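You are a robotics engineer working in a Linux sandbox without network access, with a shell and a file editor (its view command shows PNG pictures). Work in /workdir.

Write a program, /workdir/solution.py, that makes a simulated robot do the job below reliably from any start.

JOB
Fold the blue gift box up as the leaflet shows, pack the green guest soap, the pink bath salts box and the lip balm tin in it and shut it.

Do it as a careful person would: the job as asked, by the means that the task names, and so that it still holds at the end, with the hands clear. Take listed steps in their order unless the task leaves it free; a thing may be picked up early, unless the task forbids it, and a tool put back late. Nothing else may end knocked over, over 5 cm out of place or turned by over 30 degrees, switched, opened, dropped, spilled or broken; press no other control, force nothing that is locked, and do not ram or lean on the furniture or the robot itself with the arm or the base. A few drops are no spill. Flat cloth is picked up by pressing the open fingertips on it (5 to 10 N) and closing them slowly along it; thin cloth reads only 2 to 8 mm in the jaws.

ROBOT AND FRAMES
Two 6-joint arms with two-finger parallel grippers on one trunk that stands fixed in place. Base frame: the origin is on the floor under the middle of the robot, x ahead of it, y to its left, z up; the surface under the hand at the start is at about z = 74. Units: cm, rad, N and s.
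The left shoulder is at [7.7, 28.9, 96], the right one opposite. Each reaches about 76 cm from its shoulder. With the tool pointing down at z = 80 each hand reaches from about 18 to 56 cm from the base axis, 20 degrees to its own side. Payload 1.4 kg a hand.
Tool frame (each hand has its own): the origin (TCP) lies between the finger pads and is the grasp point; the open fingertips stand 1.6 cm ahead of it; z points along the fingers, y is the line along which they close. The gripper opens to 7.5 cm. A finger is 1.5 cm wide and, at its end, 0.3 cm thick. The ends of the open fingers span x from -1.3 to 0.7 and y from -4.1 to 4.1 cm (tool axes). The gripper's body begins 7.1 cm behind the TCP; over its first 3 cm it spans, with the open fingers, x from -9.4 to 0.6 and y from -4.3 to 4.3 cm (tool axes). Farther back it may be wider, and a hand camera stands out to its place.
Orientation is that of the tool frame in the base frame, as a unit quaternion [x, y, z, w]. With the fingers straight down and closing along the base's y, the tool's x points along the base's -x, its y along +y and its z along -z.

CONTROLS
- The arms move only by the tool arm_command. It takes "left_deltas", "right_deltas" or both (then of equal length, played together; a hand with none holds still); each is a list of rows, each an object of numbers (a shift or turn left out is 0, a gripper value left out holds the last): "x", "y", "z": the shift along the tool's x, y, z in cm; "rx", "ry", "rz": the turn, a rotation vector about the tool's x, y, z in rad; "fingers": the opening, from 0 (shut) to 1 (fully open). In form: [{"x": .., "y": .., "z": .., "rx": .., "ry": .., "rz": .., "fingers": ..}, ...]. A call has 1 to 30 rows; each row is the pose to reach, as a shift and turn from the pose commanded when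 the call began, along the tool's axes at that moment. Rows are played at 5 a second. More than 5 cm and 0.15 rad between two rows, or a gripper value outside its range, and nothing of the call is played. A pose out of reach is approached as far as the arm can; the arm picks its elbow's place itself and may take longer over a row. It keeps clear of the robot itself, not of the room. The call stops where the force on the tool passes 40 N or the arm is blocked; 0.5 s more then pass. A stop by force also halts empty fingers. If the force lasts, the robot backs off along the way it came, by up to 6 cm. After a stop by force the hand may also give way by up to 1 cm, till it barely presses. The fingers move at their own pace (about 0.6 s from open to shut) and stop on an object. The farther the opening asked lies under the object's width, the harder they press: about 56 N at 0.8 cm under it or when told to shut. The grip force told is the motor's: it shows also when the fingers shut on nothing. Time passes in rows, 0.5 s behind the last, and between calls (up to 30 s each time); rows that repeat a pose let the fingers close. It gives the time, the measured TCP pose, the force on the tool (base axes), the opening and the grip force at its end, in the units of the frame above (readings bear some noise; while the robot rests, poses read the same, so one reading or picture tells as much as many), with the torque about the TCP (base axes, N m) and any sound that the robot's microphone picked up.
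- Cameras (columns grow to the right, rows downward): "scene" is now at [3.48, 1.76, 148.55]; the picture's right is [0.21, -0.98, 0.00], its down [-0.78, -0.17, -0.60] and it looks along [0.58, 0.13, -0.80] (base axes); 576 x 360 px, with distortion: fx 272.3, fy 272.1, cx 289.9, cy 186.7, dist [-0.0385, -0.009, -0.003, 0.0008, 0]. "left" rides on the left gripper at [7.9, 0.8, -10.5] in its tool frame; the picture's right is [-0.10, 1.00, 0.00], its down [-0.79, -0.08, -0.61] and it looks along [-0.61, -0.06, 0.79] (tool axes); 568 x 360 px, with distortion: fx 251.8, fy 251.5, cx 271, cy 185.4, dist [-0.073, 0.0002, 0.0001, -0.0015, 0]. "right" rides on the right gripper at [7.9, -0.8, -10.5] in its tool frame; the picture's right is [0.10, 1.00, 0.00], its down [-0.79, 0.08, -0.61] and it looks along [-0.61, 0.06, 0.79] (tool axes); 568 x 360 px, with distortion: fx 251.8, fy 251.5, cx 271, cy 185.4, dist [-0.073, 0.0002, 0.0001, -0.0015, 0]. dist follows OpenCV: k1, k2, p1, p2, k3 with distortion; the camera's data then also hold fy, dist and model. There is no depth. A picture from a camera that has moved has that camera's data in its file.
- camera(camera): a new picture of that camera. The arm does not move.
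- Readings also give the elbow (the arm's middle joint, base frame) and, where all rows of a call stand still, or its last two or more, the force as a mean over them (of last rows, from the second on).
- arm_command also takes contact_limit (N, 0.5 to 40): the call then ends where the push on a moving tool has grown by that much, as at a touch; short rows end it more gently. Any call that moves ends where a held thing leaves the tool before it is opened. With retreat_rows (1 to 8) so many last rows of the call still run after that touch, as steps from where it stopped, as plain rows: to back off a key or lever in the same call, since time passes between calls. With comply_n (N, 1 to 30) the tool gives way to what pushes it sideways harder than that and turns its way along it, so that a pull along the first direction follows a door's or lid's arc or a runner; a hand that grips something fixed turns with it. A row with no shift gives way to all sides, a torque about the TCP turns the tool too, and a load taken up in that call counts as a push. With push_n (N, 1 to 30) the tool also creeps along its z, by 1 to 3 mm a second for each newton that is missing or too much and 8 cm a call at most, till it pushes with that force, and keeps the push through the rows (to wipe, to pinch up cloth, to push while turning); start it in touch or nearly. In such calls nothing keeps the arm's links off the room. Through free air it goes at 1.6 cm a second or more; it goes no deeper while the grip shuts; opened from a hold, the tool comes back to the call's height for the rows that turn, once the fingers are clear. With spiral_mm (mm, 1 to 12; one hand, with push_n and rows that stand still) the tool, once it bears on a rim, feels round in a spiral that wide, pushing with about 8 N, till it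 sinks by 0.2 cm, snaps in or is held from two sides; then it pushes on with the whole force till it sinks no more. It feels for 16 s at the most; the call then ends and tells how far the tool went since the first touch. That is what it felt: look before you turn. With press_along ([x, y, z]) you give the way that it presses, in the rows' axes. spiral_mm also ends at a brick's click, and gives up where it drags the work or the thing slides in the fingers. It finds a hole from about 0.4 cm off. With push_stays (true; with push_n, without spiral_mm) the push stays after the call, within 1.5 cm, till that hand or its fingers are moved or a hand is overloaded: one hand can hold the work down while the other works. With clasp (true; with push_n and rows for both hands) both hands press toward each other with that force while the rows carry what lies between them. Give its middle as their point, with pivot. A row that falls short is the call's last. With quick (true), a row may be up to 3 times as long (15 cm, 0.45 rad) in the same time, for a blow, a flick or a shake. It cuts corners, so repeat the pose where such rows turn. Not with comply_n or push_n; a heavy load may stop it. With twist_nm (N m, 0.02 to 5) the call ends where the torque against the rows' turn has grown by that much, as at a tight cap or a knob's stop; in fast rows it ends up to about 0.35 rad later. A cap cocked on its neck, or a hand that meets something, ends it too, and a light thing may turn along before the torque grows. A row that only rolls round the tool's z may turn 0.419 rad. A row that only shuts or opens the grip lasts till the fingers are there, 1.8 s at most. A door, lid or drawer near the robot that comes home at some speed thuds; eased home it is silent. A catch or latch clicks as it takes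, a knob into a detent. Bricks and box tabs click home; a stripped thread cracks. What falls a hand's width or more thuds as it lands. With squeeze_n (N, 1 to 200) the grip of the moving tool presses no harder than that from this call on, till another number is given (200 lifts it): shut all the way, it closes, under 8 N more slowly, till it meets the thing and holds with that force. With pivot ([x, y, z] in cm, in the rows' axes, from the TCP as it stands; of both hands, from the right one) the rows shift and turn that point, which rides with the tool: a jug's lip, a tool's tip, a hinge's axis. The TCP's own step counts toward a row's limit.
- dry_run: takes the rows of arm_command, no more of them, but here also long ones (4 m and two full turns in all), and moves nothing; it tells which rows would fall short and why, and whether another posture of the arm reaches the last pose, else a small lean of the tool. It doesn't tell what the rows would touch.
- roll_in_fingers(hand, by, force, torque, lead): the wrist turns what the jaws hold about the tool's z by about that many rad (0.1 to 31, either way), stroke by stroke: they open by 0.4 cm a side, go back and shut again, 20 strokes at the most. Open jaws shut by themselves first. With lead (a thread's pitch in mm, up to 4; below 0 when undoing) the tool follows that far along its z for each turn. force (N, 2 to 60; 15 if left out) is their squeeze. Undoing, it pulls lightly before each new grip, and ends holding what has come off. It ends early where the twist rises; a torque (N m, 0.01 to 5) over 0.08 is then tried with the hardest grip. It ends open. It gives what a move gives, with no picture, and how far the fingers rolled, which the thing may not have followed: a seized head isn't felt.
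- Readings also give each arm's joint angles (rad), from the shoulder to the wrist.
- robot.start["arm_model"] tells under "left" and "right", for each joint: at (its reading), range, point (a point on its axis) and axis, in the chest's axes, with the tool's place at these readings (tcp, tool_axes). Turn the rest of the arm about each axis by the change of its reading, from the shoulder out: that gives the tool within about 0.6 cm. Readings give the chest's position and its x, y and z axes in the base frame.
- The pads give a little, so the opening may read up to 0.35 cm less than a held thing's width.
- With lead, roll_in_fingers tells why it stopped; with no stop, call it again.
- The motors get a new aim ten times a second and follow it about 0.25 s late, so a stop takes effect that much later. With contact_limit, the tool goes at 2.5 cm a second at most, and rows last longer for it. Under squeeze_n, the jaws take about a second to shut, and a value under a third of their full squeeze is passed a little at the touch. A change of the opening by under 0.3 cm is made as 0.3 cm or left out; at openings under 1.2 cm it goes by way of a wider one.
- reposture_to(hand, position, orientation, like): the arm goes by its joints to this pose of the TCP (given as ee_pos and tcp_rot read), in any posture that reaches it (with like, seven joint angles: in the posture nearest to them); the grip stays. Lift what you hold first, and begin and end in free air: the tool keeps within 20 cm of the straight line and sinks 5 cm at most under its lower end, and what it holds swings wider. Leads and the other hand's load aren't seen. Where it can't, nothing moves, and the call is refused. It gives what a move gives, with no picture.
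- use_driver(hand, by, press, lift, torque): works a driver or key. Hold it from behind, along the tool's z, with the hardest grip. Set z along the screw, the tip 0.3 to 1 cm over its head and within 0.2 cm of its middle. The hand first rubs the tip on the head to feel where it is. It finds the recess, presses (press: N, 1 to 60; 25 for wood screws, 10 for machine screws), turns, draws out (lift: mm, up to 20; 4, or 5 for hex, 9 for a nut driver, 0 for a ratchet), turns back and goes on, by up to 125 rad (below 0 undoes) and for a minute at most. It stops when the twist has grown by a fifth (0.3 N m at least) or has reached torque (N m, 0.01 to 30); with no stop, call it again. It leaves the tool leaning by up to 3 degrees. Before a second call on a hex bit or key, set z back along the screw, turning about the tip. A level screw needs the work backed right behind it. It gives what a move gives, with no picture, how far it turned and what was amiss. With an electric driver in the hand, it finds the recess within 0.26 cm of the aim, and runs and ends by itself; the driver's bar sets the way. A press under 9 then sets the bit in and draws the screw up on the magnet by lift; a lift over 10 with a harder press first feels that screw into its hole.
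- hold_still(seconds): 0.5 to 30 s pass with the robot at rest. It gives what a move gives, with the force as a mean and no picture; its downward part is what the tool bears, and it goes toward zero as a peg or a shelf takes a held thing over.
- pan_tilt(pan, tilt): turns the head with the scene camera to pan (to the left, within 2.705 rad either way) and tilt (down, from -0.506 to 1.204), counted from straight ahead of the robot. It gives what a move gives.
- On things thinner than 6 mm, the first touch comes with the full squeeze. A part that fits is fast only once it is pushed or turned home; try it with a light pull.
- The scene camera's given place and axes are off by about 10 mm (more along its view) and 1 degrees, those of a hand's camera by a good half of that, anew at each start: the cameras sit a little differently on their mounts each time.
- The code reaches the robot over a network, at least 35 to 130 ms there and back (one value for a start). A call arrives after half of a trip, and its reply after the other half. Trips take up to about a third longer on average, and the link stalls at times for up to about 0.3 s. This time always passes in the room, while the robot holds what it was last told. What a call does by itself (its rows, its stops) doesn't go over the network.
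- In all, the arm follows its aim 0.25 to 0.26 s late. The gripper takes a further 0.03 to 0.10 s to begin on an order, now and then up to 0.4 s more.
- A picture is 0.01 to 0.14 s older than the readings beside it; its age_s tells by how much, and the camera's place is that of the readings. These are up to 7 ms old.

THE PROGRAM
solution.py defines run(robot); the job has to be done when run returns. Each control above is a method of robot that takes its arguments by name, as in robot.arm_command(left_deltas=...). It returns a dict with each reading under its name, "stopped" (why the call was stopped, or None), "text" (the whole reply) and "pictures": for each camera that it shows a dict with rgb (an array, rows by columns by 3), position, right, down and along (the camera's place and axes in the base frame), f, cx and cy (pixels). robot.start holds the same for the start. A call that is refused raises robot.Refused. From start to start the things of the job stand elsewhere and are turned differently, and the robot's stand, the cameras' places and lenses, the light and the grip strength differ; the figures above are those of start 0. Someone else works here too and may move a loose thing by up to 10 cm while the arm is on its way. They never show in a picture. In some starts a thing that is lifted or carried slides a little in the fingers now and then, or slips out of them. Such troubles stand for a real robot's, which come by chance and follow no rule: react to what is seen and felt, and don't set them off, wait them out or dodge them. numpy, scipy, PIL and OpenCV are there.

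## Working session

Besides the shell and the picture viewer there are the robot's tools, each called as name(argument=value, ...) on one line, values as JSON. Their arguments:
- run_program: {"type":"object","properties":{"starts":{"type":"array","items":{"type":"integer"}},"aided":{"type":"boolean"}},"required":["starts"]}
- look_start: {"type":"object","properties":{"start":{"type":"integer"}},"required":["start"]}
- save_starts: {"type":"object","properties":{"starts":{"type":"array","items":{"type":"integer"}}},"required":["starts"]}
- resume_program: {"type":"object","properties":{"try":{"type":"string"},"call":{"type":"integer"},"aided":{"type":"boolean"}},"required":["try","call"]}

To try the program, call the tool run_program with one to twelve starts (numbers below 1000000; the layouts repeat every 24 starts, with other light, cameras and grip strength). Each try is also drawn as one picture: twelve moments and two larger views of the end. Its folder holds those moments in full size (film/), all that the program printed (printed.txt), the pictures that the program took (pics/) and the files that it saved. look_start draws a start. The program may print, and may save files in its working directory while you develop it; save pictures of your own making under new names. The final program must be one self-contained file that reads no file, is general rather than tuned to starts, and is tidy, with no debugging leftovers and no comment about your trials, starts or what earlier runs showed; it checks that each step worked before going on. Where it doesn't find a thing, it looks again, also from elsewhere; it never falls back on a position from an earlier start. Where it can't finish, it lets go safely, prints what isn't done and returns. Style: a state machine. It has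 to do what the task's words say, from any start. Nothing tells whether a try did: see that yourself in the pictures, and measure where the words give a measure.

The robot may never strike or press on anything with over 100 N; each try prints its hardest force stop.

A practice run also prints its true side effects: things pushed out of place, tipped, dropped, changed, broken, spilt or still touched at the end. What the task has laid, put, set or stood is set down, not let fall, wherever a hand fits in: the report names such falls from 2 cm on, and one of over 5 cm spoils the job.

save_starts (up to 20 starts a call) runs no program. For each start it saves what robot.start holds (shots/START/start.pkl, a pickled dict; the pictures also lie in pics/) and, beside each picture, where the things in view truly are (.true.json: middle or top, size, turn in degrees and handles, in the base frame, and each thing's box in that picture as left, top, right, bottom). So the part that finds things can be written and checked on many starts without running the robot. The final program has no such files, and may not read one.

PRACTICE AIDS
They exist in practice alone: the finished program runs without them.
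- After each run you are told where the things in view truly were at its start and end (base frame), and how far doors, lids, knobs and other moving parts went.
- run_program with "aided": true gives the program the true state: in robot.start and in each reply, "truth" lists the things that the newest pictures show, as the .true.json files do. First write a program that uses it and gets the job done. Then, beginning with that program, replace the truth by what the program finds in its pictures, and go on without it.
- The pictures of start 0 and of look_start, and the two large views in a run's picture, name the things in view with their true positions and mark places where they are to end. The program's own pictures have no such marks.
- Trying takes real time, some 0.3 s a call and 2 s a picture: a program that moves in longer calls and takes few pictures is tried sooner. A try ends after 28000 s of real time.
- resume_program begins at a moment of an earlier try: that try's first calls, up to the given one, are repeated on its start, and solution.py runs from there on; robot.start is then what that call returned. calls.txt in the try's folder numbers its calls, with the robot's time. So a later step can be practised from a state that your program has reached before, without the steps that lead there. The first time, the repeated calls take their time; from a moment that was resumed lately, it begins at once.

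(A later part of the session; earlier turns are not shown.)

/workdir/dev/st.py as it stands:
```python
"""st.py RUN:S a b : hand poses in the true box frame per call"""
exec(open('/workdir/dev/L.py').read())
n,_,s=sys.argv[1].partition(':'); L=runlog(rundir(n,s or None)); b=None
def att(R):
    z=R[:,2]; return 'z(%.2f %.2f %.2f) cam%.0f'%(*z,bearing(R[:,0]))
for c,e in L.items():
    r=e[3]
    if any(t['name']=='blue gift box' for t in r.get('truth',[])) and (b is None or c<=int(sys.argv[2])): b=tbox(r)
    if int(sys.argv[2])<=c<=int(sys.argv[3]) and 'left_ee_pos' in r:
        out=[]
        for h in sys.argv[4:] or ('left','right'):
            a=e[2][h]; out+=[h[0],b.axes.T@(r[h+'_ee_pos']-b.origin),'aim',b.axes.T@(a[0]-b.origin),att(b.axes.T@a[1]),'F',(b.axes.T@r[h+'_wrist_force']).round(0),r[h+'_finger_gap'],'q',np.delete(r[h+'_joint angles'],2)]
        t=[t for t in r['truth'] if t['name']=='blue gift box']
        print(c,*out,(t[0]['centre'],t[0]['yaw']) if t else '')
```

run_program(starts=[50,65,52,60,64,55,68], aided=true)

```text
start 50: the program ran to its end; ended at 462 s after 213 calls; force stops 0; side effects: gift box is still touched; picture: runs/072_start50/film.png
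truly, at the start (base frame, cm): blue gift box middle [45.6, 24.0, 74.1], turned -96.0 degrees; green guest soap middle [37.9, -20.6, 75.4], turned 137.0 degrees; blue gift box inside top [46.0, 24.0, 74.3], turned -96.0 degrees; pink bath salts box middle [43.2, -14.9, 75.4], turned 137.0 degrees; lip balm tin middle [48.5, -9.2, 75.3], turned 137.0 degrees; wooden gift tray middle [43.2, -14.9, 74.5], turned 137.0 degrees; blue gift box right inner wall middle [43.7, 4.2, 74.1], turned to 0.0 degrees (shut 90.0, open 0.0); blue gift box right front ear middle [35.5, 12.9, 74.1], turned to -0.0 degrees (shut 90.0, open 0.0); blue gift box right wall top middle [44.0, 7.6, 74.1], turned to 0.0 degrees (shut 90.0, open 0.0); blue gift box front wall middle [36.6, 24.9, 74.1], turned to 0.0 degrees (shut 90.0, open 0.0); blue gift box right outer wall middle [44.3, 11.1, 74.1], turned to -0.0 degrees (shut 90.0, open 0.0); blue gift box right back ear middle [53.3, 11.1, 74.1], turned to 0.0 degrees (shut 90.0, open 0.0); blue gift box left front ear middle [37.9, 37.0, 74.1], turned to -0.0 degrees (shut 90.0, open 0.0); blue gift box back wall middle [54.6, 23.2, 74.1], turned to -0.0 degrees (shut 90.0, open 0.0); blue gift box left outer wall middle [46.9, 37.0, 74.1], turned to -0.0 degrees (shut 90.0, open 0.0); blue gift box left wall top middle [47.2, 40.5, 74.1], turned to 0.0 degrees (shut 90.0, open 0.0)
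truly, at the end (base frame, cm): blue gift box middle [38.9, 20.9, 74.1], turned -94.0 degrees; green guest soap middle [37.9, -20.6, 75.4], turned 137.0 degrees; blue gift box inside top [39.3, 20.8, 74.3], turned -94.0 degrees; pink bath salts box middle [43.2, -14.9, 75.4], turned 137.0 degrees; lip balm tin middle [48.5, -9.2, 75.3], turned 137.0 degrees; blue gift box right wall top middle [37.7, 4.4, 74.2], turned to 0.1 degrees (shut 90.0, open 0.0); blue gift box right inner wall middle [37.5, 1.0, 74.2], turned to -0.1 degrees (shut 90.0, open 0.0); blue gift box right outer wall middle [38.0, 7.9, 74.1], turned to 0.0 degrees (shut 90.0, open 0.0); blue gift box left front ear middle [36.3, 30.9, 77.3], turned to 83.3 degrees (shut 90.0, open 0.0); blue gift box left outer wall middle [39.9, 33.8, 74.2], turned to 0.3 degrees (shut 90.0, open 0.0); blue gift box left back ear middle [48.5, 30.0, 76.8], turned to 84.1 degrees (shut 90.0, open 0.0); blue gift box right front ear middle [34.8, 11.3, 77.3], turned to 83.2 degrees (shut 90.0, open 0.0); blue gift box back wall middle [48.0, 20.2, 74.1], turned to 0.0 degrees (shut 90.0, open 0.0); blue gift box front wall middle [32.9, 21.3, 77.3], turned to 88.0 degrees (shut 90.0, open 0.0); blue gift box left inner wall middle [40.1, 36.4, 77.9], turned to 4.3 degrees (shut 90.0, open 0.0); blue gift box left wall top middle [40.1, 36.9, 74.5], turned to 94.1 degrees (shut 90.0, open 0.0)
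truly, parts that move: blue gift box right inner wall turns from 90 (shut) to 0 (open) degrees: 0 at the start, -0.1 to 0 on the way, -0.1 at the end; blue gift box right front ear turns from 90 (shut) to 0 (open) degrees: -0 at the start, -27.9 to 140.1 on the way, 83.2 at the end; blue gift box right wall top turns from 90 (shut) to 0 (open) degrees: 0 at the start, 0 to 0.9 on the way, 0.1 at the end; blue gift box front wall turns from 90 (shut) to 0 (open) degrees: 0 at the start, 0 to 146.8 on the way, 88 at the end; blue gift box right outer wall turns from 90 (shut) to 0 (open) degrees: -0 at the start, -0.1 to 2 on the way, 0 at the end; blue gift box right back ear turns from 90 (shut) to 0 (open) degrees: 0 at the start, 0 to 168.8 on the way, 101.1 at the end; blue gift box left front ear turns from 90 (shut) to 0 (open) degrees: -0 at the start, -27.9 to 140.5 on the way, 83.3 at the end; blue gift box back wall turns from 90 (shut) to 0 (open) degrees: -0 at the start, -1 to 0.1 on the way, 0 at the end
42   STOP stopped in row 12 (right hand): the arm was blocked (hand on something outside); the commanded pose is now the measured one
stopped in row 12 (right hand): the arm was blocked (hand on something outside); the commanded pose is now the measured one
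43   STOP stopped in row 10 (right hand): the arm was blocked (hand on something outside); the commanded pose is now the measured one
stopped in row 10 (right hand): the arm was blocked (hand on something outside); the commanded pose is now the measured one
82   STOP stopped in row 12 (right hand): the arm was blocked (hand on something outside); the commanded pose is now the measured one
stopped in row 12 (right hand): the arm was blocked (hand on something outside); the commanded pose is now the measured one
right inner wall: the finger missed the card's edge
right inner wall: the finger missed the card's edge
right inner wall3 the finger missed the card's edge

start 65: the program ran to its end; ended at 923 s after 438 calls; force stops 0; side effects: none; picture: runs/072_start65/film.png
truly, at the start (base frame, cm): blue gift box middle [48.8, 25.1, 74.1], turned -100.0 degrees; green guest soap middle [72.2, -23.2, 75.4], turned -111.0 degrees; blue gift box inside top [49.2, 25.1, 74.3], turned -100.0 degrees; pink bath salts box middle [64.9, -20.4, 75.4], turned -111.0 degrees; lip balm tin middle [57.6, -17.6, 75.3], turned -111.0 degrees; blue gift box right front ear middle [38.0, 14.7, 74.1], turned to -0.0 degrees (shut 90.0, open 0.0); blue gift box front wall middle [39.9, 26.7, 74.1], turned to 0.0 degrees (shut 90.0, open 0.0); blue gift box right outer wall middle [46.6, 12.3, 74.1], turned to -0.0 degrees (shut 90.0, open 0.0); blue gift box right wall top middle [46.0, 8.9, 74.1], turned to 0.0 degrees (shut 90.0, open 0.0); blue gift box right inner wall middle [45.4, 5.5, 74.1], turned to 0.0 degrees (shut 90.0, open 0.0); blue gift box right back ear middle [55.6, 11.7, 74.1], turned to 0.0 degrees (shut 90.0, open 0.0); blue gift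 box left front ear middle [42.1, 38.6, 74.1], turned to -0.0 degrees (shut 90.0, open 0.0); blue gift box back wall middle [57.8, 23.6, 74.1], turned to -0.0 degrees (shut 90.0, open 0.0); blue gift box left outer wall middle [51.0, 38.0, 74.1], turned to -0.0 degrees (shut 90.0, open 0.0); blue gift box left wall top middle [51.6, 41.4, 74.1], turned to 0.0 degrees (shut 90.0, open 0.0); blue gift box right lid wing middle [64.7, 11.2, 74.1], turned to 0.0 degrees (shut 90.0, open 0.0)
truly, at the end (base frame, cm): blue gift box middle [40.6, 10.3, 74.1], turned -88.0 degrees; green guest soap middle [41.4, 5.2, 75.3], turned -178.0 degrees; pink bath salts box middle [41.0, 16.0, 75.3], turned -178.0 degrees; blue gift box left wall top middle [40.3, 19.8, 80.5], turned to 83.4 degrees (shut 90.0, open 0.0); blue gift box left front ear middle [37.0, 19.7, 77.2], turned to 89.5 degrees (shut 90.0, open 0.0); blue gift box left outer wall middle [40.3, 20.1, 77.3], turned to 89.6 degrees (shut 90.0, open 0.0); blue gift box left lid wing middle [40.4, 19.0, 77.9], turned to 89.1 degrees (shut 90.0, open 0.0); blue gift box left inner wall middle [40.3, 19.4, 77.4], turned to 95.9 degrees (shut 90.0, open 0.0); blue gift box left back ear middle [43.5, 19.9, 77.1], turned to 89.5 degrees (shut 90.0, open 0.0); blue gift box front wall middle [34.6, 10.1, 77.3], turned to 89.2 degrees (shut 90.0, open 0.0); blue gift box tuck flap middle [34.9, 10.1, 77.2], turned to 88.5 degrees (shut 90.0, open 0.0); blue gift box lid middle [40.6, 10.3, 80.2], turned to 91.1 degrees (shut 90.0, open 0.0); blue gift box back wall middle [46.4, 10.4, 77.3], turned to 91.2 degrees (shut 90.0, open 0.0); blue gift box right wall top middle [40.8, 0.8, 80.5], turned to 86.9 degrees (shut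 90.0, open 0.0); blue gift box right outer wall middle [40.8, 0.4, 77.3], turned to 89.6 degrees (shut 90.0, open 0.0); blue gift box right inner wall middle [40.8, 1.1, 77.4], turned to 92.5 degrees (shut 90.0, open 0.0)
truly, parts that move: blue gift box right front ear turns from 90 (shut) to 0 (open) degrees: -0 at the start, -21.9 to 140.5 on the way, 89.5 at the end; blue gift box front wall turns from 90 (shut) to 0 (open) degrees: 0 at the start, 0 to 144.3 on the way, 89.2 at the end; blue gift box right outer wall turns from 90 (shut) to 0 (open) degrees: -0 at the start, -0.1 to 90.6 on the way, 89.6 at the end; blue gift box right wall top turns from 90 (shut) to 0 (open) degrees: 0 at the start, 0 to 156.9 on the way, 86.9 at the end; blue gift box right inner wall turns from 90 (shut) to 0 (open) degrees: 0 at the start, -2.1 to 107.2 on the way, 92.5 at the end; blue gift box right back ear turns from 90 (shut) to 0 (open) degrees: 0 at the start, 0 to 162.9 on the way, 89.5 at the end; blue gift box left front ear turns from 90 (shut) to 0 (open) degrees: -0 at the start, -21.9 to 140.4 on the way, 89.5 at the end; blue gift box back wall turns from 90 (shut) to 0 (open) degrees: -0 at the start, -1.2 to 92.3 on the way, 91.2 at the end
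The box is folded, packed and shut.

start 52: the program ran to its end; ended at 519 s after 245 calls; force stops 0; side effects: gift box is still touched; picture: runs/072_start52/film.png
truly, at the start (base frame, cm): blue gift box middle [44.3, 17.7, 74.1], turned -63.0 degrees; green guest soap middle [41.9, -27.6, 75.4], turned 178.0 degrees; blue gift box inside top [44.7, 17.8, 74.3], turned -63.0 degrees; pink bath salts box middle [42.1, -19.8, 75.4], turned 178.0 degrees; lip balm tin middle [42.3, -12.0, 75.3], turned 178.0 degrees; wooden gift tray middle [42.1, -19.8, 74.5], turned 178.0 degrees; blue gift box front wall middle [36.3, 13.6, 74.1], turned to 0.0 degrees (shut 90.0, open 0.0); blue gift box right front ear middle [41.8, 2.8, 74.1], turned to -0.0 degrees (shut 90.0, open 0.0); blue gift box left front ear middle [30.9, 24.5, 74.1], turned to -0.0 degrees (shut 90.0, open 0.0); blue gift box right inner wall middle [53.2, -0.1, 74.1], turned to 0.0 degrees (shut 90.0, open 0.0); blue gift box right wall top middle [51.7, 2.9, 74.1], turned to 0.0 degrees (shut 90.0, open 0.0); blue gift box right outer wall middle [50.2, 6.0, 74.1], turned to -0.0 degrees (shut 90.0, open 0.0); blue gift box left outer wall middle [38.5, 29.3, 74.1], turned to -0.0 degrees (shut 90.0, open 0.0); blue gift box left wall top middle [37.0, 32.4, 74.1], turned to 0.0 degrees (shut 90.0, open 0.0); blue gift box left inner wall middle [35.4, 35.5, 74.1], turned to 0.0 degrees (shut 90.0, open 0.0); blue gift box back wall middle [52.4, 21.7, 74.1], turned to -0.0 degrees (shut 90.0, open 0.0)
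truly, at the end (base frame, cm): blue gift box middle [37.7, 18.0, 74.1], turned -102.0 degrees; green guest soap middle [41.9, -27.6, 75.4], turned 178.0 degrees; blue gift box inside top [38.1, 17.9, 74.3], turned -102.0 degrees; pink bath salts box middle [42.1, -19.8, 75.4], turned 178.0 degrees; lip balm tin middle [42.3, -12.0, 75.3], turned 178.0 degrees; blue gift box left front ear middle [36.3, 28.3, 77.4], turned to 83.5 degrees (shut 90.0, open 0.0); blue gift box left outer wall middle [40.5, 30.7, 74.2], turned to 0.3 degrees (shut 90.0, open 0.0); blue gift box left back ear middle [48.6, 25.9, 76.7], turned to 76.7 degrees (shut 90.0, open 0.0); blue gift box back wall middle [46.5, 16.0, 74.1], turned to 0.0 degrees (shut 90.0, open 0.0); blue gift box front wall middle [31.7, 19.3, 77.3], turned to 85.1 degrees (shut 90.0, open 0.0); blue gift box left inner wall middle [41.0, 33.3, 77.9], turned to 3.1 degrees (shut 90.0, open 0.0); blue gift box left wall top middle [41.1, 33.7, 74.5], turned to 94.5 degrees (shut 90.0, open 0.0); blue gift box right inner wall middle [33.4, -1.5, 74.2], turned to -0.1 degrees (shut 90.0, open 0.0); blue gift box right wall top middle [34.2, 1.9, 74.2], turned to -0.1 degrees (shut 90.0, open 0.0); blue gift box left lid wing middle [57.6, 24.9, 74.2], turned to 0.2 degrees (shut 90.0, open 0.0); blue gift box lid middle [55.2, 14.1, 74.2], turned to -0.0 degrees (shut 90.0, open 0.0)
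truly, parts that move: blue gift box front wall turns from 90 (shut) to 0 (open) degrees: 0 at the start, 0 to 145.4 on the way, 85.1 at the end; blue gift box right front ear turns from 90 (shut) to 0 (open) degrees: -0 at the start, -25.1 to 0.5 on the way, -11.1 at the end; blue gift box left front ear turns from 90 (shut) to 0 (open) degrees: -0 at the start, -25.1 to 140.6 on the way, 83.5 at the end; blue gift box right inner wall turns from 90 (shut) to 0 (open) degrees: 0 at the start, -0.1 to 0 on the way, -0.1 at the end; blue gift box right wall top turns from 90 (shut) to 0 (open) degrees: 0 at the start, -0.1 to 0.6 on the way, -0.1 at the end; blue gift box right outer wall turns from 90 (shut) to 0 (open) degrees: -0 at the start, -0.1 to 3.2 on the way, 0.2 at the end; blue gift box left outer wall turns from 90 (shut) to 0 (open) degrees: -0 at the start, -0 to 2.5 on the way, 0.3 at the end; blue gift box left wall top turns from 90 (shut) to 0 (open) degrees: 0 at the start, -0.3 to 157.5 on the way, 94.5 at the end
99   !! left hand out of reach, approached as fa row 4 (row 4: the arm would meet the robot's body; short by 0.8 cm and 0.0 rad)
100   !! left hand out of reach, approached as fa row 1 (row 1: the arm would meet the robot's body; short by 0.9 cm and 0.0 rad)
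front wall: the front has not stayed up
131   !! right hand out of reach, approached as f row 7 (row 7: the arm would meet the other arm; short by 1.8 cm and 0.0 rad)
right back ear: the right back ear has not stayed up
right back ear2 the right back ear has not stayed up

start 60: the program ran to its end; ended at 382 s after 188 calls; force stops 0; side effects: gift box is still touched; picture: runs/072_start60/film.png
truly, at the start (base frame, cm): blue gift box middle [40.3, 20.7, 74.2], turned -130.0 degrees; green guest soap middle [33.3, -19.7, 75.4], turned 122.0 degrees; blue gift box inside top [40.6, 20.5, 74.3], turned -130.0 degrees; pink bath salts box middle [40.0, -15.6, 75.4], turned 122.0 degrees; lip balm tin middle [46.6, -11.5, 75.3], turned 122.0 degrees; blue gift box right outer wall middle [31.9, 10.8, 74.2], turned to -0.0 degrees (shut 90.0, open 0.0); blue gift box front wall middle [33.4, 26.5, 74.2], turned to -0.0 degrees (shut 90.0, open 0.0); blue gift box right front ear middle [25.7, 17.2, 74.2], turned to -0.0 degrees (shut 90.0, open 0.0); blue gift box right wall top middle [29.7, 8.1, 74.2], turned to 0.0 degrees (shut 90.0, open 0.0); blue gift box back wall middle [47.2, 14.9, 74.2], turned to -0.0 degrees (shut 90.0, open 0.0); blue gift box right back ear middle [39.3, 5.7, 74.2], turned to -0.0 degrees (shut 90.0, open 0.0); blue gift box right inner wall middle [27.5, 5.5, 74.2], turned to 0.0 degrees (shut 90.0, open 0.0); blue gift box left outer wall middle [48.7, 30.7, 74.2], turned to -0.0 degrees (shut 90.0, open 0.0); blue gift box left front ear middle [41.3, 35.7, 74.2], turned to -0.0 degrees (shut 90.0, open 0.0); wooden gift tray middle [39.9, -15.6, 74.5], turned 122.0 degrees; blue gift box left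 back ear middle [54.9, 24.3, 74.2], turned to -0.0 degrees (shut 90.0, open 0.0)
truly, at the end (base frame, cm): blue gift box middle [35.6, 16.9, 74.1], turned -92.0 degrees; green guest soap middle [33.3, -19.7, 75.4], turned 122.0 degrees; blue gift box inside top [36.0, 16.9, 74.3], turned -92.0 degrees; pink bath salts box middle [40.0, -15.6, 75.4], turned 122.0 degrees; lip balm tin middle [46.6, -11.5, 75.3], turned 122.0 degrees; blue gift box back wall middle [44.7, 16.6, 74.2], turned to 0.1 degrees (shut 90.0, open 0.0); blue gift box right outer wall middle [35.2, 3.9, 74.2], turned to 0.3 degrees (shut 90.0, open 0.0); blue gift box right back ear middle [44.1, 4.5, 74.2], turned to 0.1 degrees (shut 90.0, open 0.0); blue gift box right wall top middle [35.0, 0.4, 74.2], turned to -0.0 degrees (shut 90.0, open 0.0); blue gift box front wall middle [26.8, 17.2, 75.3], turned to 21.3 degrees (shut 90.0, open 0.0); blue gift box right front ear middle [26.5, 5.1, 75.3], turned to 0.4 degrees (shut 90.0, open 0.0); blue gift box left inner wall middle [36.3, 36.8, 74.2], turned to -0.0 degrees (shut 90.0, open 0.0); blue gift box left back ear middle [44.9, 26.1, 76.8], turned to 89.5 degrees (shut 90.0, open 0.0); blue gift box lid middle [53.5, 16.3, 74.2], turned to -0.1 degrees (shut 90.0, open 0.0); blue gift box left wall top middle [36.2, 33.4, 74.2], turned to 0.3 degrees (shut 90.0, open 0.0); blue gift box right inner wall middle [34.9, -3.0, 74.2], turned to -0.0 degrees (shut 90.0, open 0.0)
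truly, parts that move: blue gift box right outer wall turns from 90 (shut) to 0 (open) degrees: -0 at the start, -0 to 3.6 on the way, 0.3 at the end; blue gift box front wall turns from 90 (shut) to 0 (open) degrees: -0 at the start, -0 to 48.7 on the way, 21.3 at the end; blue gift box right front ear turns from 90 (shut) to 0 (open) degrees: -0 at the start, -0.2 to 0.4 on the way, 0.4 at the end; blue gift box right wall top turns from 90 (shut) to 0 (open) degrees: 0 at the start, 0 to 0 on the way, -0 at the end; blue gift box back wall turns from 90 (shut) to 0 (open) degrees: -0 at the start, -1 to 1.7 on the way, 0.1 at the end; blue gift box right back ear turns from 90 (shut) to 0 (open) degrees: -0 at the start, -0.1 to 0.2 on the way, 0.1 at the end; blue gift box right inner wall turns from 90 (shut) to 0 (open) degrees: 0 at the start, 0 to 0 on the way, -0 at the end; blue gift box left outer wall turns from 90 (shut) to 0 (open) degrees: -0 at the start, -0.1 to 2.7 on the way, 0.1 at the end
92   !! left hand out of reach, approached as fa row 3 (row 3: the arm would meet the robot's body; short by 1.8 cm and 0.0 rad)
93   !! left hand out of reach, approached as fa row 1 (row 1: the arm would meet the robot's body; short by 0.8 cm and 0.0 rad)
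94   !! left hand out of reach, approached as fa row 1 (row 1: the arm would meet the robot's body; short by 1.0 cm and 0.0 rad)
front wall: the front has not stayed up
136   !! left hand out of reach, approached as fa row 4 (row 4: the arm would meet the robot's body; short by 2.0 cm and 0.0 rad)
137   !! left hand out of reach, approached as fa row 1 (row 1: the arm would meet the robot's body; short by 1.0 cm and 0.0 rad)
138   !! left hand out of reach, approached as fa row 1 (row 1: the arm would meet the robot's body; short by 1.2 cm and 0.0 rad)
front wall: the front has not stayed up
180   !! left hand out of reach, approached as fa row 4 (row 4: the arm would meet the robot's body; short by 2.0 cm and 0.0 rad)
181   !! left hand out of reach, approached as fa row 1 (row 1: the arm would meet the robot's body; short by 1.0 cm and 0.0 rad)
182   !! left hand out of reach, approached as fa row 1 (row 1: the arm would meet the robot's body; short by 0.9 cm and 0.0 rad)
front wall3 the front has not stayed up

start 64: the program ran to its end; ended at 580 s after 293 calls; force stops 1, the hardest at 40 N; side effects: none; picture: runs/072_start64/film.png
truly, at the start (base frame, cm): blue gift box middle [39.6, 23.4, 74.1], turned -70.0 degrees; green guest soap middle [47.0, -25.7, 75.4], turned -144.0 degrees; blue gift box inside top [39.9, 23.5, 74.3], turned -70.0 degrees; pink bath salts box middle [42.4, -19.4, 75.4], turned -144.0 degrees; lip balm tin middle [37.8, -13.0, 75.3], turned -144.0 degrees; wooden gift tray middle [42.4, -19.4, 74.5], turned -144.0 degrees; blue gift box front wall middle [31.1, 20.3, 74.1], turned to 0.0 degrees (shut 90.0, open 0.0); blue gift box right front ear middle [35.4, 8.9, 74.1], turned to -0.0 degrees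 (shut 90.0, open 0.0); blue gift box right outer wall middle [44.1, 11.2, 74.1], turned to -0.0 degrees (shut 90.0, open 0.0); blue gift box left front ear middle [27.0, 31.7, 74.1], turned to -0.0 degrees (shut 90.0, open 0.0); blue gift box right inner wall middle [46.5, 4.7, 74.1], turned to 0.0 degrees (shut 90.0, open 0.0); blue gift box right wall top middle [45.3, 7.9, 74.1], turned to 0.0 degrees (shut 90.0, open 0.0); blue gift box left outer wall middle [35.0, 35.6, 74.1], turned to -0.0 degrees (shut 90.0, open 0.0); blue gift box back wall middle [48.1, 26.5, 74.1], turned to -0.0 degrees (shut 90.0, open 0.0); blue gift box right back ear middle [52.1, 15.1, 74.1], turned to 0.0 degrees (shut 90.0, open 0.0); blue gift box left wall top middle [33.8, 38.8, 74.1], turned to 0.0 degrees (shut 90.0, open 0.0)
truly, at the end (base frame, cm): blue gift box middle [38.6, 18.9, 74.2], turned -91.0 degrees; blue gift box inside top [39.0, 18.9, 74.3], turned -91.0 degrees; lip balm tin middle [37.8, -13.0, 75.3], turned -144.0 degrees; blue gift box front wall middle [29.7, 19.1, 74.9], turned to 13.7 degrees (shut 90.0, open 0.0); blue gift box back wall middle [47.7, 18.8, 74.2], turned to 0.0 degrees (shut 90.0, open 0.0); blue gift box right outer wall middle [38.4, 5.9, 74.2], turned to 0.0 degrees (shut 90.0, open 0.0); blue gift box right back ear middle [47.3, 6.7, 74.2], turned to 0.1 degrees (shut 90.0, open 0.0); blue gift box left front ear middle [30.0, 31.2, 74.9], turned to 0.2 degrees (shut 90.0, open 0.0); blue gift box right wall top middle [38.3, 2.5, 74.2], turned to 0.5 degrees (shut 90.0, open 0.0); blue gift box right front ear middle [29.6, 7.0, 74.9], turned to 0.1 degrees (shut 90.0, open 0.0); blue gift box left back ear middle [47.7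, 28.3, 76.8], turned to 89.6 degrees (shut 90.0, open 0.0); blue gift box right inner wall middle [38.3, -1.0, 74.2], turned to -0.0 degrees (shut 90.0, open 0.0); blue gift box lid middle [56.6, 18.6, 74.2], turned to -0.0 degrees (shut 90.0, open 0.0); blue gift box right lid wing middle [56.4, 7.6, 74.2], turned to 0.1 degrees (shut 90.0, open 0.0); blue gift box left outer wall middle [38.8, 31.9, 74.2], turned to 0.0 degrees (shut 90.0, open 0.0); blue gift box left wall top middle [38.9, 35.4, 74.2], turned to 0.6 degrees (shut 90.0, open 0.0)
truly, parts that move: blue gift box front wall turns from 90 (shut) to 0 (open) degrees: 0 at the start, 0 to 44.6 on the way, 13.7 at the end; blue gift box right front ear turns from 90 (shut) to 0 (open) degrees: -0 at the start, -0 to 0.1 on the way, 0.1 at the end; blue gift box right outer wall turns from 90 (shut) to 0 (open) degrees: -0 at the start, -0.1 to 2.3 on the way, 0 at the end; blue gift box left front ear turns from 90 (shut) to 0 (open) degrees: -0 at the start, -0 to 0.2 on the way, 0.2 at the end; blue gift box right inner wall turns from 90 (shut) to 0 (open) degrees: 0 at the start, 0 to 0 on the way, -0 at the end; blue gift box right wall top turns from 90 (shut) to 0 (open) degrees: 0 at the start, 0 to 0.9 on the way, 0.5 at the end; blue gift box left outer wall turns from 90 (shut) to 0 (open) degrees: -0 at the start, -0.1 to 2.2 on the way, 0 at the end; blue gift box back wall turns from 90 (shut) to 0 (open) degrees: -0 at the start, -0.7 to 0.4 on the way, 0 at the end
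fetch the blank: the blank does not slide to its place
square the blank: row 1 steps farther than a row can; nothing moved
277   !! right hand out of reach, approached as f row 7 (row 7: the arm would meet the other arm; short by 0.5 cm and 0.0 rad)
289   !! left hand out of reach, approached as fa row 4 (row 4: the arm would meet the robot's body; short by 0.4 cm and 0.0 rad)
290   !! left hand out of reach, approached as fa row 1 (row 1: the arm would meet the robot's body; short by 1.1 cm and 0.017 rad)
291   STOP stopped in row 7 (left hand): the force on the tool passed its limit at 40 N (the readings are from after the stop); the commanded pose is now the measured one
front wall stopped in row 7 (left hand): the force on the tool passed its limit at 40 N (the readings are from after the stop); the commanded pose is now the measured one

start 55: the program ran to its end; ended at 465 s after 229 calls; force stops 1, the hardest at 40 N; side effects: gift box is still touched; gift box right back ear is still touched; gift box left back ear is still touched; picture: runs/072_start55/film.png
truly, at the start (base frame, cm): blue gift box middle [52.4, 10.7, 74.1], turned 11.0 degrees; green guest soap middle [43.2, -24.3, 75.4], turned 123.0 degrees; blue gift box inside top [52.4, 11.1, 74.3], turned 11.0 degrees; pink bath salts box middle [49.7, -20.1, 75.4], turned 123.0 degrees; lip balm tin middle [56.3, -15.8, 75.3], turned 123.0 degrees; blue gift box left inner wall middle [32.9, 7.0, 74.1], turned to 0.0 degrees (shut 90.0, open 0.0); blue gift box left wall top middle [36.2, 7.7, 74.1], turned to 0.0 degrees (shut 90.0, open 0.0); blue gift box left outer wall middle [39.7, 8.3, 74.1], turned to -0.0 degrees (shut 90.0, open 0.0); blue gift box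 left back ear middle [38.9, 17.2, 74.1], turned to 0.0 degrees (shut 90.0, open 0.0); blue gift box left front ear middle [42.2, -0.3, 74.1], turned to -0.0 degrees (shut 90.0, open 0.0); blue gift box left lid wing middle [38.2, 26.4, 74.1], turned to 0.0 degrees (shut 90.0, open 0.0); blue gift box back wall middle [50.7, 19.7, 74.1], turned to -0.0 degrees (shut 90.0, open 0.0); blue gift box front wall middle [54.1, 1.9, 74.1], turned to 0.0 degrees (shut 90.0, open 0.0); wooden gift tray middle [49.7, -20.1, 74.5], turned 123.0 degrees; blue gift box lid middle [49.1, 28.4, 74.1], turned to -0.0 degrees (shut 90.0, open 0.0); blue gift box tuck flap middle [47.5, 36.8, 74.1], turned to -0.0 degrees (shut 90.0, open 0.0)
truly, at the end (base frame, cm): blue gift box middle [38.5, 9.7, 74.1], turned -89.0 degrees; green guest soap middle [43.2, -24.3, 75.4], turned 123.0 degrees; blue gift box inside top [38.9, 9.7, 74.3], turned -89.0 degrees; pink bath salts box middle [49.7, -20.1, 75.4], turned 123.0 degrees; lip balm tin middle [56.3, -15.8, 75.3], turned 123.0 degrees; blue gift box right back ear middle [47.6, -2.2, 74.2], turned to 0.0 degrees (shut 90.0, open 0.0); blue gift box left front ear middle [34.8, 19.5, 77.4], turned to 83.6 degrees (shut 90.0, open 0.0); blue gift box left outer wall middle [38.3, 22.7, 74.2], turned to 0.1 degrees (shut 90.0, open 0.0); blue gift box left back ear middle [47.3, 19.5, 76.8], turned to 86.9 degrees (shut 90.0, open 0.0); blue gift box back wall middle [47.6, 9.9, 74.1], turned to 0.0 degrees (shut 90.0, open 0.0); blue gift box right outer wall middle [38.7, -3.3, 74.2], turned to 0.3 degrees (shut 90.0, open 0.0); blue gift box front wall middle [32.3, 9.6, 77.3], turned to 85.0 degrees (shut 90.0, open 0.0);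 blue gift box right lid wing middle [56.7, -1.0, 74.2], turned to 0.3 degrees (shut 90.0, open 0.0); blue gift box left inner wall middle [38.2, 25.4, 77.9], turned to 4.1 degrees (shut 90.0, open 0.0); blue gift box left wall top middle [38.2, 25.8, 74.5], turned to 94.3 degrees (shut 90.0, open 0.0); blue gift box right wall top middle [38.8, -6.7, 74.2], turned to 0.3 degrees (shut 90.0, open 0.0)
truly, parts that move: blue gift box left inner wall turns from 90 (shut) to 0 (open) degrees: 0 at the start, -0.1 to 16.2 on the way, 4.1 at the end; blue gift box left wall top turns from 90 (shut) to 0 (open) degrees: 0 at the start, -0.2 to 157.1 on the way, 94.3 at the end; blue gift box left outer wall turns from 90 (shut) to 0 (open) degrees: -0 at the start, -0.1 to 2.2 on the way, 0.1 at the end; blue gift box left back ear turns from 90 (shut) to 0 (open) degrees: 0 at the start, -0.1 to 158.7 on the way, 86.9 at the end; blue gift box left front ear turns from 90 (shut) to 0 (open) degrees: -0 at the start, -26.5 to 140.8 on the way, 83.6 at the end; blue gift box left lid wing turns from 90 (shut) to 0 (open) degrees: 0 at the start, -0.1 to 0.4 on the way, 0.1 at the end; blue gift box back wall turns from 90 (shut) to 0 (open) degrees: -0 at the start, -1.3 to 0.1 on the way, 0 at the end; blue gift box front wall turns from 90 (shut) to 0 (open) degrees: 0 at the start, 0 to 145.9 on the way, 85 at the end
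141   STOP stopped in row 4 (right hand): the force on the tool passed its limit at 40 N (the readings are from after the stop); the commanded pose is now the measured one
right back ear: the finger missed the card's edge
right back ear: the finger missed the card's edge
right back ear3 the finger missed the card's edge

start 68: the program ran to its end; ended at 900 s after 439 calls; force stops 0; side effects: gift box front is still touched; picture: runs/072_start68/film.png
truly, at the start (base frame, cm): blue gift box middle [46.2, -3.7, 74.1], turned 6.0 degrees; green guest soap middle [41.3, -23.7, 75.4], turned 10.0 degrees; blue gift box inside top [46.1, -3.3, 74.3], turned 6.0 degrees; pink bath salts box middle [42.7, -31.4, 75.4], turned 10.0 degrees; lip balm tin middle [44.1, -39.0, 75.3], turned 10.0 degrees; blue gift box left back ear middle [33.2, 3.9, 74.1], turned to 0.0 degrees (shut 90.0, open 0.0); blue gift box left inner wall middle [26.4, -5.8, 74.1], turned to -0.0 degrees (shut 90.0, open 0.0); blue gift box left wall top middle [29.8, -5.4, 74.1], turned to -0.0 degrees (shut 90.0, open 0.0); blue gift box left outer wall middle [33.2, -5.1, 74.1], turned to -0.0 degrees (shut 90.0, open 0.0); blue gift box left lid wing middle [33.3, 13.0, 74.1], turned to 0.0 degrees (shut 90.0, open 0.0); blue gift box left front ear middle [35.0, -13.9, 74.1], turned to -0.0 degrees (shut 90.0, open 0.0); wooden gift tray middle [42.7, -31.4, 74.5], turned 10.0 degrees; blue gift box back wall middle [45.2, 5.3, 74.1], turned to -0.0 degrees (shut 90.0, open 0.0); blue gift box lid middle [44.3, 14.1, 74.1], turned to -0.0 degrees (shut 90.0, open 0.0); blue gift box front wall middle [47.1, -12.7, 74.1], turned to 0.0 degrees (shut 90.0, open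 0.0); blue gift box tuck flap middle [43.4, 22.6, 74.1], turned to -0.0 degrees (shut 90.0, open 0.0)
truly, at the end (base frame, cm): blue gift box middle [37.1, 11.4, 74.1], turned -89.0 degrees; green guest soap middle [37.8, 15.6, 75.3], turned 1.0 degrees; blue gift box inside top [37.5, 11.4, 74.3], turned -89.0 degrees; pink bath salts box middle [37.5, 11.4, 75.3], turned 1.0 degrees; blue gift box tuck flap middle [45.9, 11.6, 94.5], turned to -0.8 degrees (shut 90.0, open 0.0); blue gift box right inner wall middle [37.3, 3.6, 77.8], turned to 70.9 degrees (shut 90.0, open 0.0); blue gift box front wall middle [31.3, 11.3, 77.3], turned to 90.8 degrees (shut 90.0, open 0.0); blue gift box right wall top middle [37.3, 1.8, 80.5], turned to 81.7 degrees (shut 90.0, open 0.0); blue gift box right outer wall middle [37.3, 1.5, 77.3], turned to 88.4 degrees (shut 90.0, open 0.0); blue gift box lid middle [44.6, 11.6, 86.1], turned to -1.5 degrees (shut 90.0, open 0.0); blue gift box right back ear middle [41.0, 2.0, 77.5], turned to 89.2 degrees (shut 90.0, open 0.0); blue gift box left lid wing middle [42.1, 20.3, 86.5], turned to 89.5 degrees (shut 90.0, open 0.0); blue gift box right lid wing middle [42.5, 2.9, 86.5], turned to 91.4 degrees (shut 90.0, open 0.0); blue gift box back wall middle [43.4, 11.6, 77.3], turned to 83.2 degrees (shut 90.0, open 0.0); blue gift box left inner wall middle [37.0, 19.4, 77.7], turned to 72.7 degrees (shut 90.0, open 0.0); blue gift box left front ear middle [33.7, 20.9, 77.1], turned to 89.5 degrees (shut 90.0, open 0.0)
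truly, parts that move: blue gift box left back ear turns from 90 (shut) to 0 (open) degrees: 0 at the start, -0.1 to 158.3 on the way, 89.3 at the end; blue gift box left inner wall turns from 90 (shut) to 0 (open) degrees: -0 at the start, -0.1 to 111.4 on the way, 72.7 at the end; blue gift box left wall top turns from 90 (shut) to 0 (open) degrees: -0 at the start, -0 to 154.9 on the way, 83.4 at the end; blue gift box left outer wall turns from 90 (shut) to 0 (open) degrees: -0 at the start, -0 to 90.4 on the way, 88.6 at the end; blue gift box left lid wing turns from 90 (shut) to 0 (open) degrees: 0 at the start, -0.6 to 172 on the way, 89.5 at the end; blue gift box left front ear turns from 90 (shut) to 0 (open) degrees: -0 at the start, -27.9 to 140.2 on the way, 89.5 at the end; blue gift box back wall turns from 90 (shut) to 0 (open) degrees: -0 at the start, -0.5 to 92.3 on the way, 83.2 at the end; blue gift box lid turns from 90 (shut) to 0 (open) degrees: -0 at the start, -4.6 to 7 on the way, -1.5 at the end
256   STOP stopped in row 4 (right hand): the held thing left the tool; the commanded pose is now the measured one
257   STOP stopped in row 1 (right hand): the held thing left the tool; the commanded pose is now the measured one
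stopped in row 1 (right hand): the held thing left the tool; the commanded pose is now the measured one
261   STOP stopped in row 3 (right hand): the held thing left the tool; the commanded pose is now the measured one
right wing: the wing was not squeezed on the lid
tuck flap: the fingers do not hold the tuck flap
tuck flap2 the fingers do not hold the tuck flap
```

```bash
cd /workdir; grep -h "^[0-9]* \(edge\|carried\)" runs/072_start{50,52,55,65,68}/notes.txt | cut -c1-60 | tr '\n' ';'; echo; python3 dev/st.py 72:55 137 141 right | cut -c1-200;  sed -n '/## right back ear/,$p' runs/072_start55/notes.txt | cut -c1-200 | head -12; sed -n '/## right outer wall/,/## place the box/p' runs/072_start68/notes.txt | cut -c1-200 | grep -v seen
```

```text
51 edge 1 0.04 [-0.59  0.14]  ;52 carried -0.22 49.15 Lbe=47 (39.1, 20.6, -92.0, 0);110 edge 0 -0.01 [-0.11  0.04] Lfe=83 ;111 carried 0.19 60.9 Lin=17 Ltop=44 ;134 edge 1 -0.03 [-0.15  0.1 ]  ;135 carried 0.01 26.71 Rbe=25 ;136 carried 0.06 34.09 Rbe=38 ;137 carried -0.03 32.23 Rbe=30 ;64 edge 0 -0.17 [-0.21 -0.1 ]  ;65 carried 0.02 43.7 Lbe=44 ;183 edge 0 -0.2 [-0.16 -0.08]  ;184 carried 0.08 57.63 Lin=15 Ltop=42 ;206 edge 0 -0.24 [-0.15 -0.08]  ;207 carried -0.02 77.81 Rbe=81 ;96 edge 0 -0.09 [-0.28  0.02]  ;97 carried 0.01 43.51 Lbe=44 ;156 edge 0 -0.08 [-0.18 -0.03] Lfe=84 ;157 carried 0.14 59.28 Lin=16 Ltop=43 ;55 edge 0 -0.07 [-0.29  0.12]  ;56 carried 0.01 45.41 Lbe=46 ;130 edge 0 -0.12 [-0.13  0.01]  ;131 carried 0.14 62.22 Lin=17 Ltop=45 ;153 edge 0 0.0 [-0.14  0.27]  ;154 carried -0.02 48.53 Rbe=50 ;180 edge 0 -0.04 [-0.02  0.08]  ;181 carried 0.16 60.24 Rin=16 Rtop=44 ;89 edge 0 -0.07 [-0.3   0.05]  ;90 carried 0.03 45.95 Lbe=46 ;147 edge 0 -0.1 [-0.17 -0.07]  ;148 carried 0.16 59.73 Lin=21 Ltop=39 ;170 edge 0 -0.2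 [-0.42  0.02]  ;171 carried 0.01 40.19 Rbe=41 ;197 edge 0 -0.22 [-0.22 -0.11]  ;198 carried 0.12 59.66 Rin=16 Rtop=44 ;
137 r [4.98 2.68 1.26] aim [13.47 -2.55 -8.42] z(-0.22 -0.11 -0.97) cam-91 F [-0.  1. 24.] 0.0 q [0.57 0.99 1.44 0.34 1.06 0.66] ([38.7, 10.0, 74.1], -90.0)
139 r [4.98 2.68 1.26] aim [13.47 -2.55 -8.42] z(-0.22 -0.11 -0.97) cam-91 F [-0.  0. 24.] 0.0 q [0.57 0.99 1.44 0.34 1.06 0.66] ([38.7, 10.0, 74.1], -90.0)
140 r [4.98 2.68 1.26] aim [13.47 -2.55 -8.42] z(-0.22 -0.11 -0.97) cam-91 F [-0.  1. 25.] 0.0 q [0.57 0.99 1.44 0.34 1.06 0.66] ([38.7, 10.0, 74.1], -90.0)
141 r [4.18 2.99 2.5 ] aim [13.47 -2.55 -8.42] z(-0.22 -0.11 -0.97) cam-91 F [ 0. -1. -0.] 0.0 q [0.56 0.98 1.44 0.32 1.02 0.67] ([38.6, 9.9, 74.2], -89.0)
## right back ear call 167
173 holding left [-5.15  1.59 -0.06] Lfe=84 Lbe=88 
174 seen 237 0.0 err(-0.2 -0.3 -0.4)  
180 FAILED right back ear: the finger missed the card's edge
193 seen 305 0.0 err(-0.1 -0.3 -0.5)  
193 recovered err(-0.1 -0.3 -0.5) right back ear:0  
## right back ear2 call 193
197 holding left [-5.32  1.59 -0.03]  
198 seen 236 0.0 err(-0.1 -0.3 -0.4)  
204 FAILED right back ear2: the finger missed the card's edge
217 seen 304 0.0 err(-0.1 -0.3 -0.5)  
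217 recovered err(-0.1 -0.3 -0.5) right back ear:0  
## right outer wall call 239
242 hook pinched 0.21 Rin=2 Rtop=95 
243 outer up Rin=-1 Rtop=78 Rout=40 
250 swept 88.07 4.86 Rtop=83 Rout=90 Rin=1 Rfe=92 Rwing=-2 
251 creased Rout=51 Rfe=84 
## lock the right side call 251
254 wall [ 9.72 -0.24  5.09] Rtop=88 Rin=4 Rout=90 Rfe=94 
255 press 23 [ 9.8  -0.3   4.36] 5.55 Rfe=90 
256   STOP stopped in row 4 (right hand): the held thing left the tool; the commanded pose is now the measured one
257   STOP stopped in row 1 (right hand): the held thing left the tool; the commanded pose is now the measured one
259 press 12 [9.93 0.2  3.88] 5.02 Lbe=84 Rtop=98 Rin=13 (38.7, 10.2, -83.0, 0)
260 press 0 [9.98 0.02 3.14] 3.86 Rin=38 
261   STOP stopped in row 3 (right hand): the held thing left the tool; the commanded pose is now the measured one
263 press 0 [ 9.91 -0.07  1.41] 2.92 Rin=59 Rbe=90 
264 pinch 0.87 [ 9.91 -0.17  1.59] Rin=112 Rtop=68 
## clamp the side call 268
277 clamped 0.85 Rin=112 back=82 
## left outer wall call 279
282 hook pinched 0.21 Ltop=89 
283 outer up Lin=2 Ltop=78 Lout=38 
290 swept 87.11 4.48 Lout=90 Lfe=90 Lin=5 Lbe=94 
291 creased Lout=50 Lfe=84 
## lock the left side call 291
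294 wall [ 9.84 -1.26  4.57] Ltop=84 Lout=90 Lfe=90 Lbe=99 
295 press 23 [ 9.9  -1.22  4.09] 5.53 Lin=11 
296 press 12 [ 9.91 -1.21  3.44] 4.94 Lin=38 Ltop=80 Lbe=95 
297 press 0 [ 9.97 -1.23  2.33] 3.8 Lin=61 Ltop=84 
298 press 0 [ 9.99 -1.25  0.75] 2.81 Lin=75 Ltop=87 Lbe=91 
299 pinch 0.86 [10.17 -1.12  0.87] Lin=111 Rin=110 Rtop=71 Ltop=69 
## place the box call 303
```

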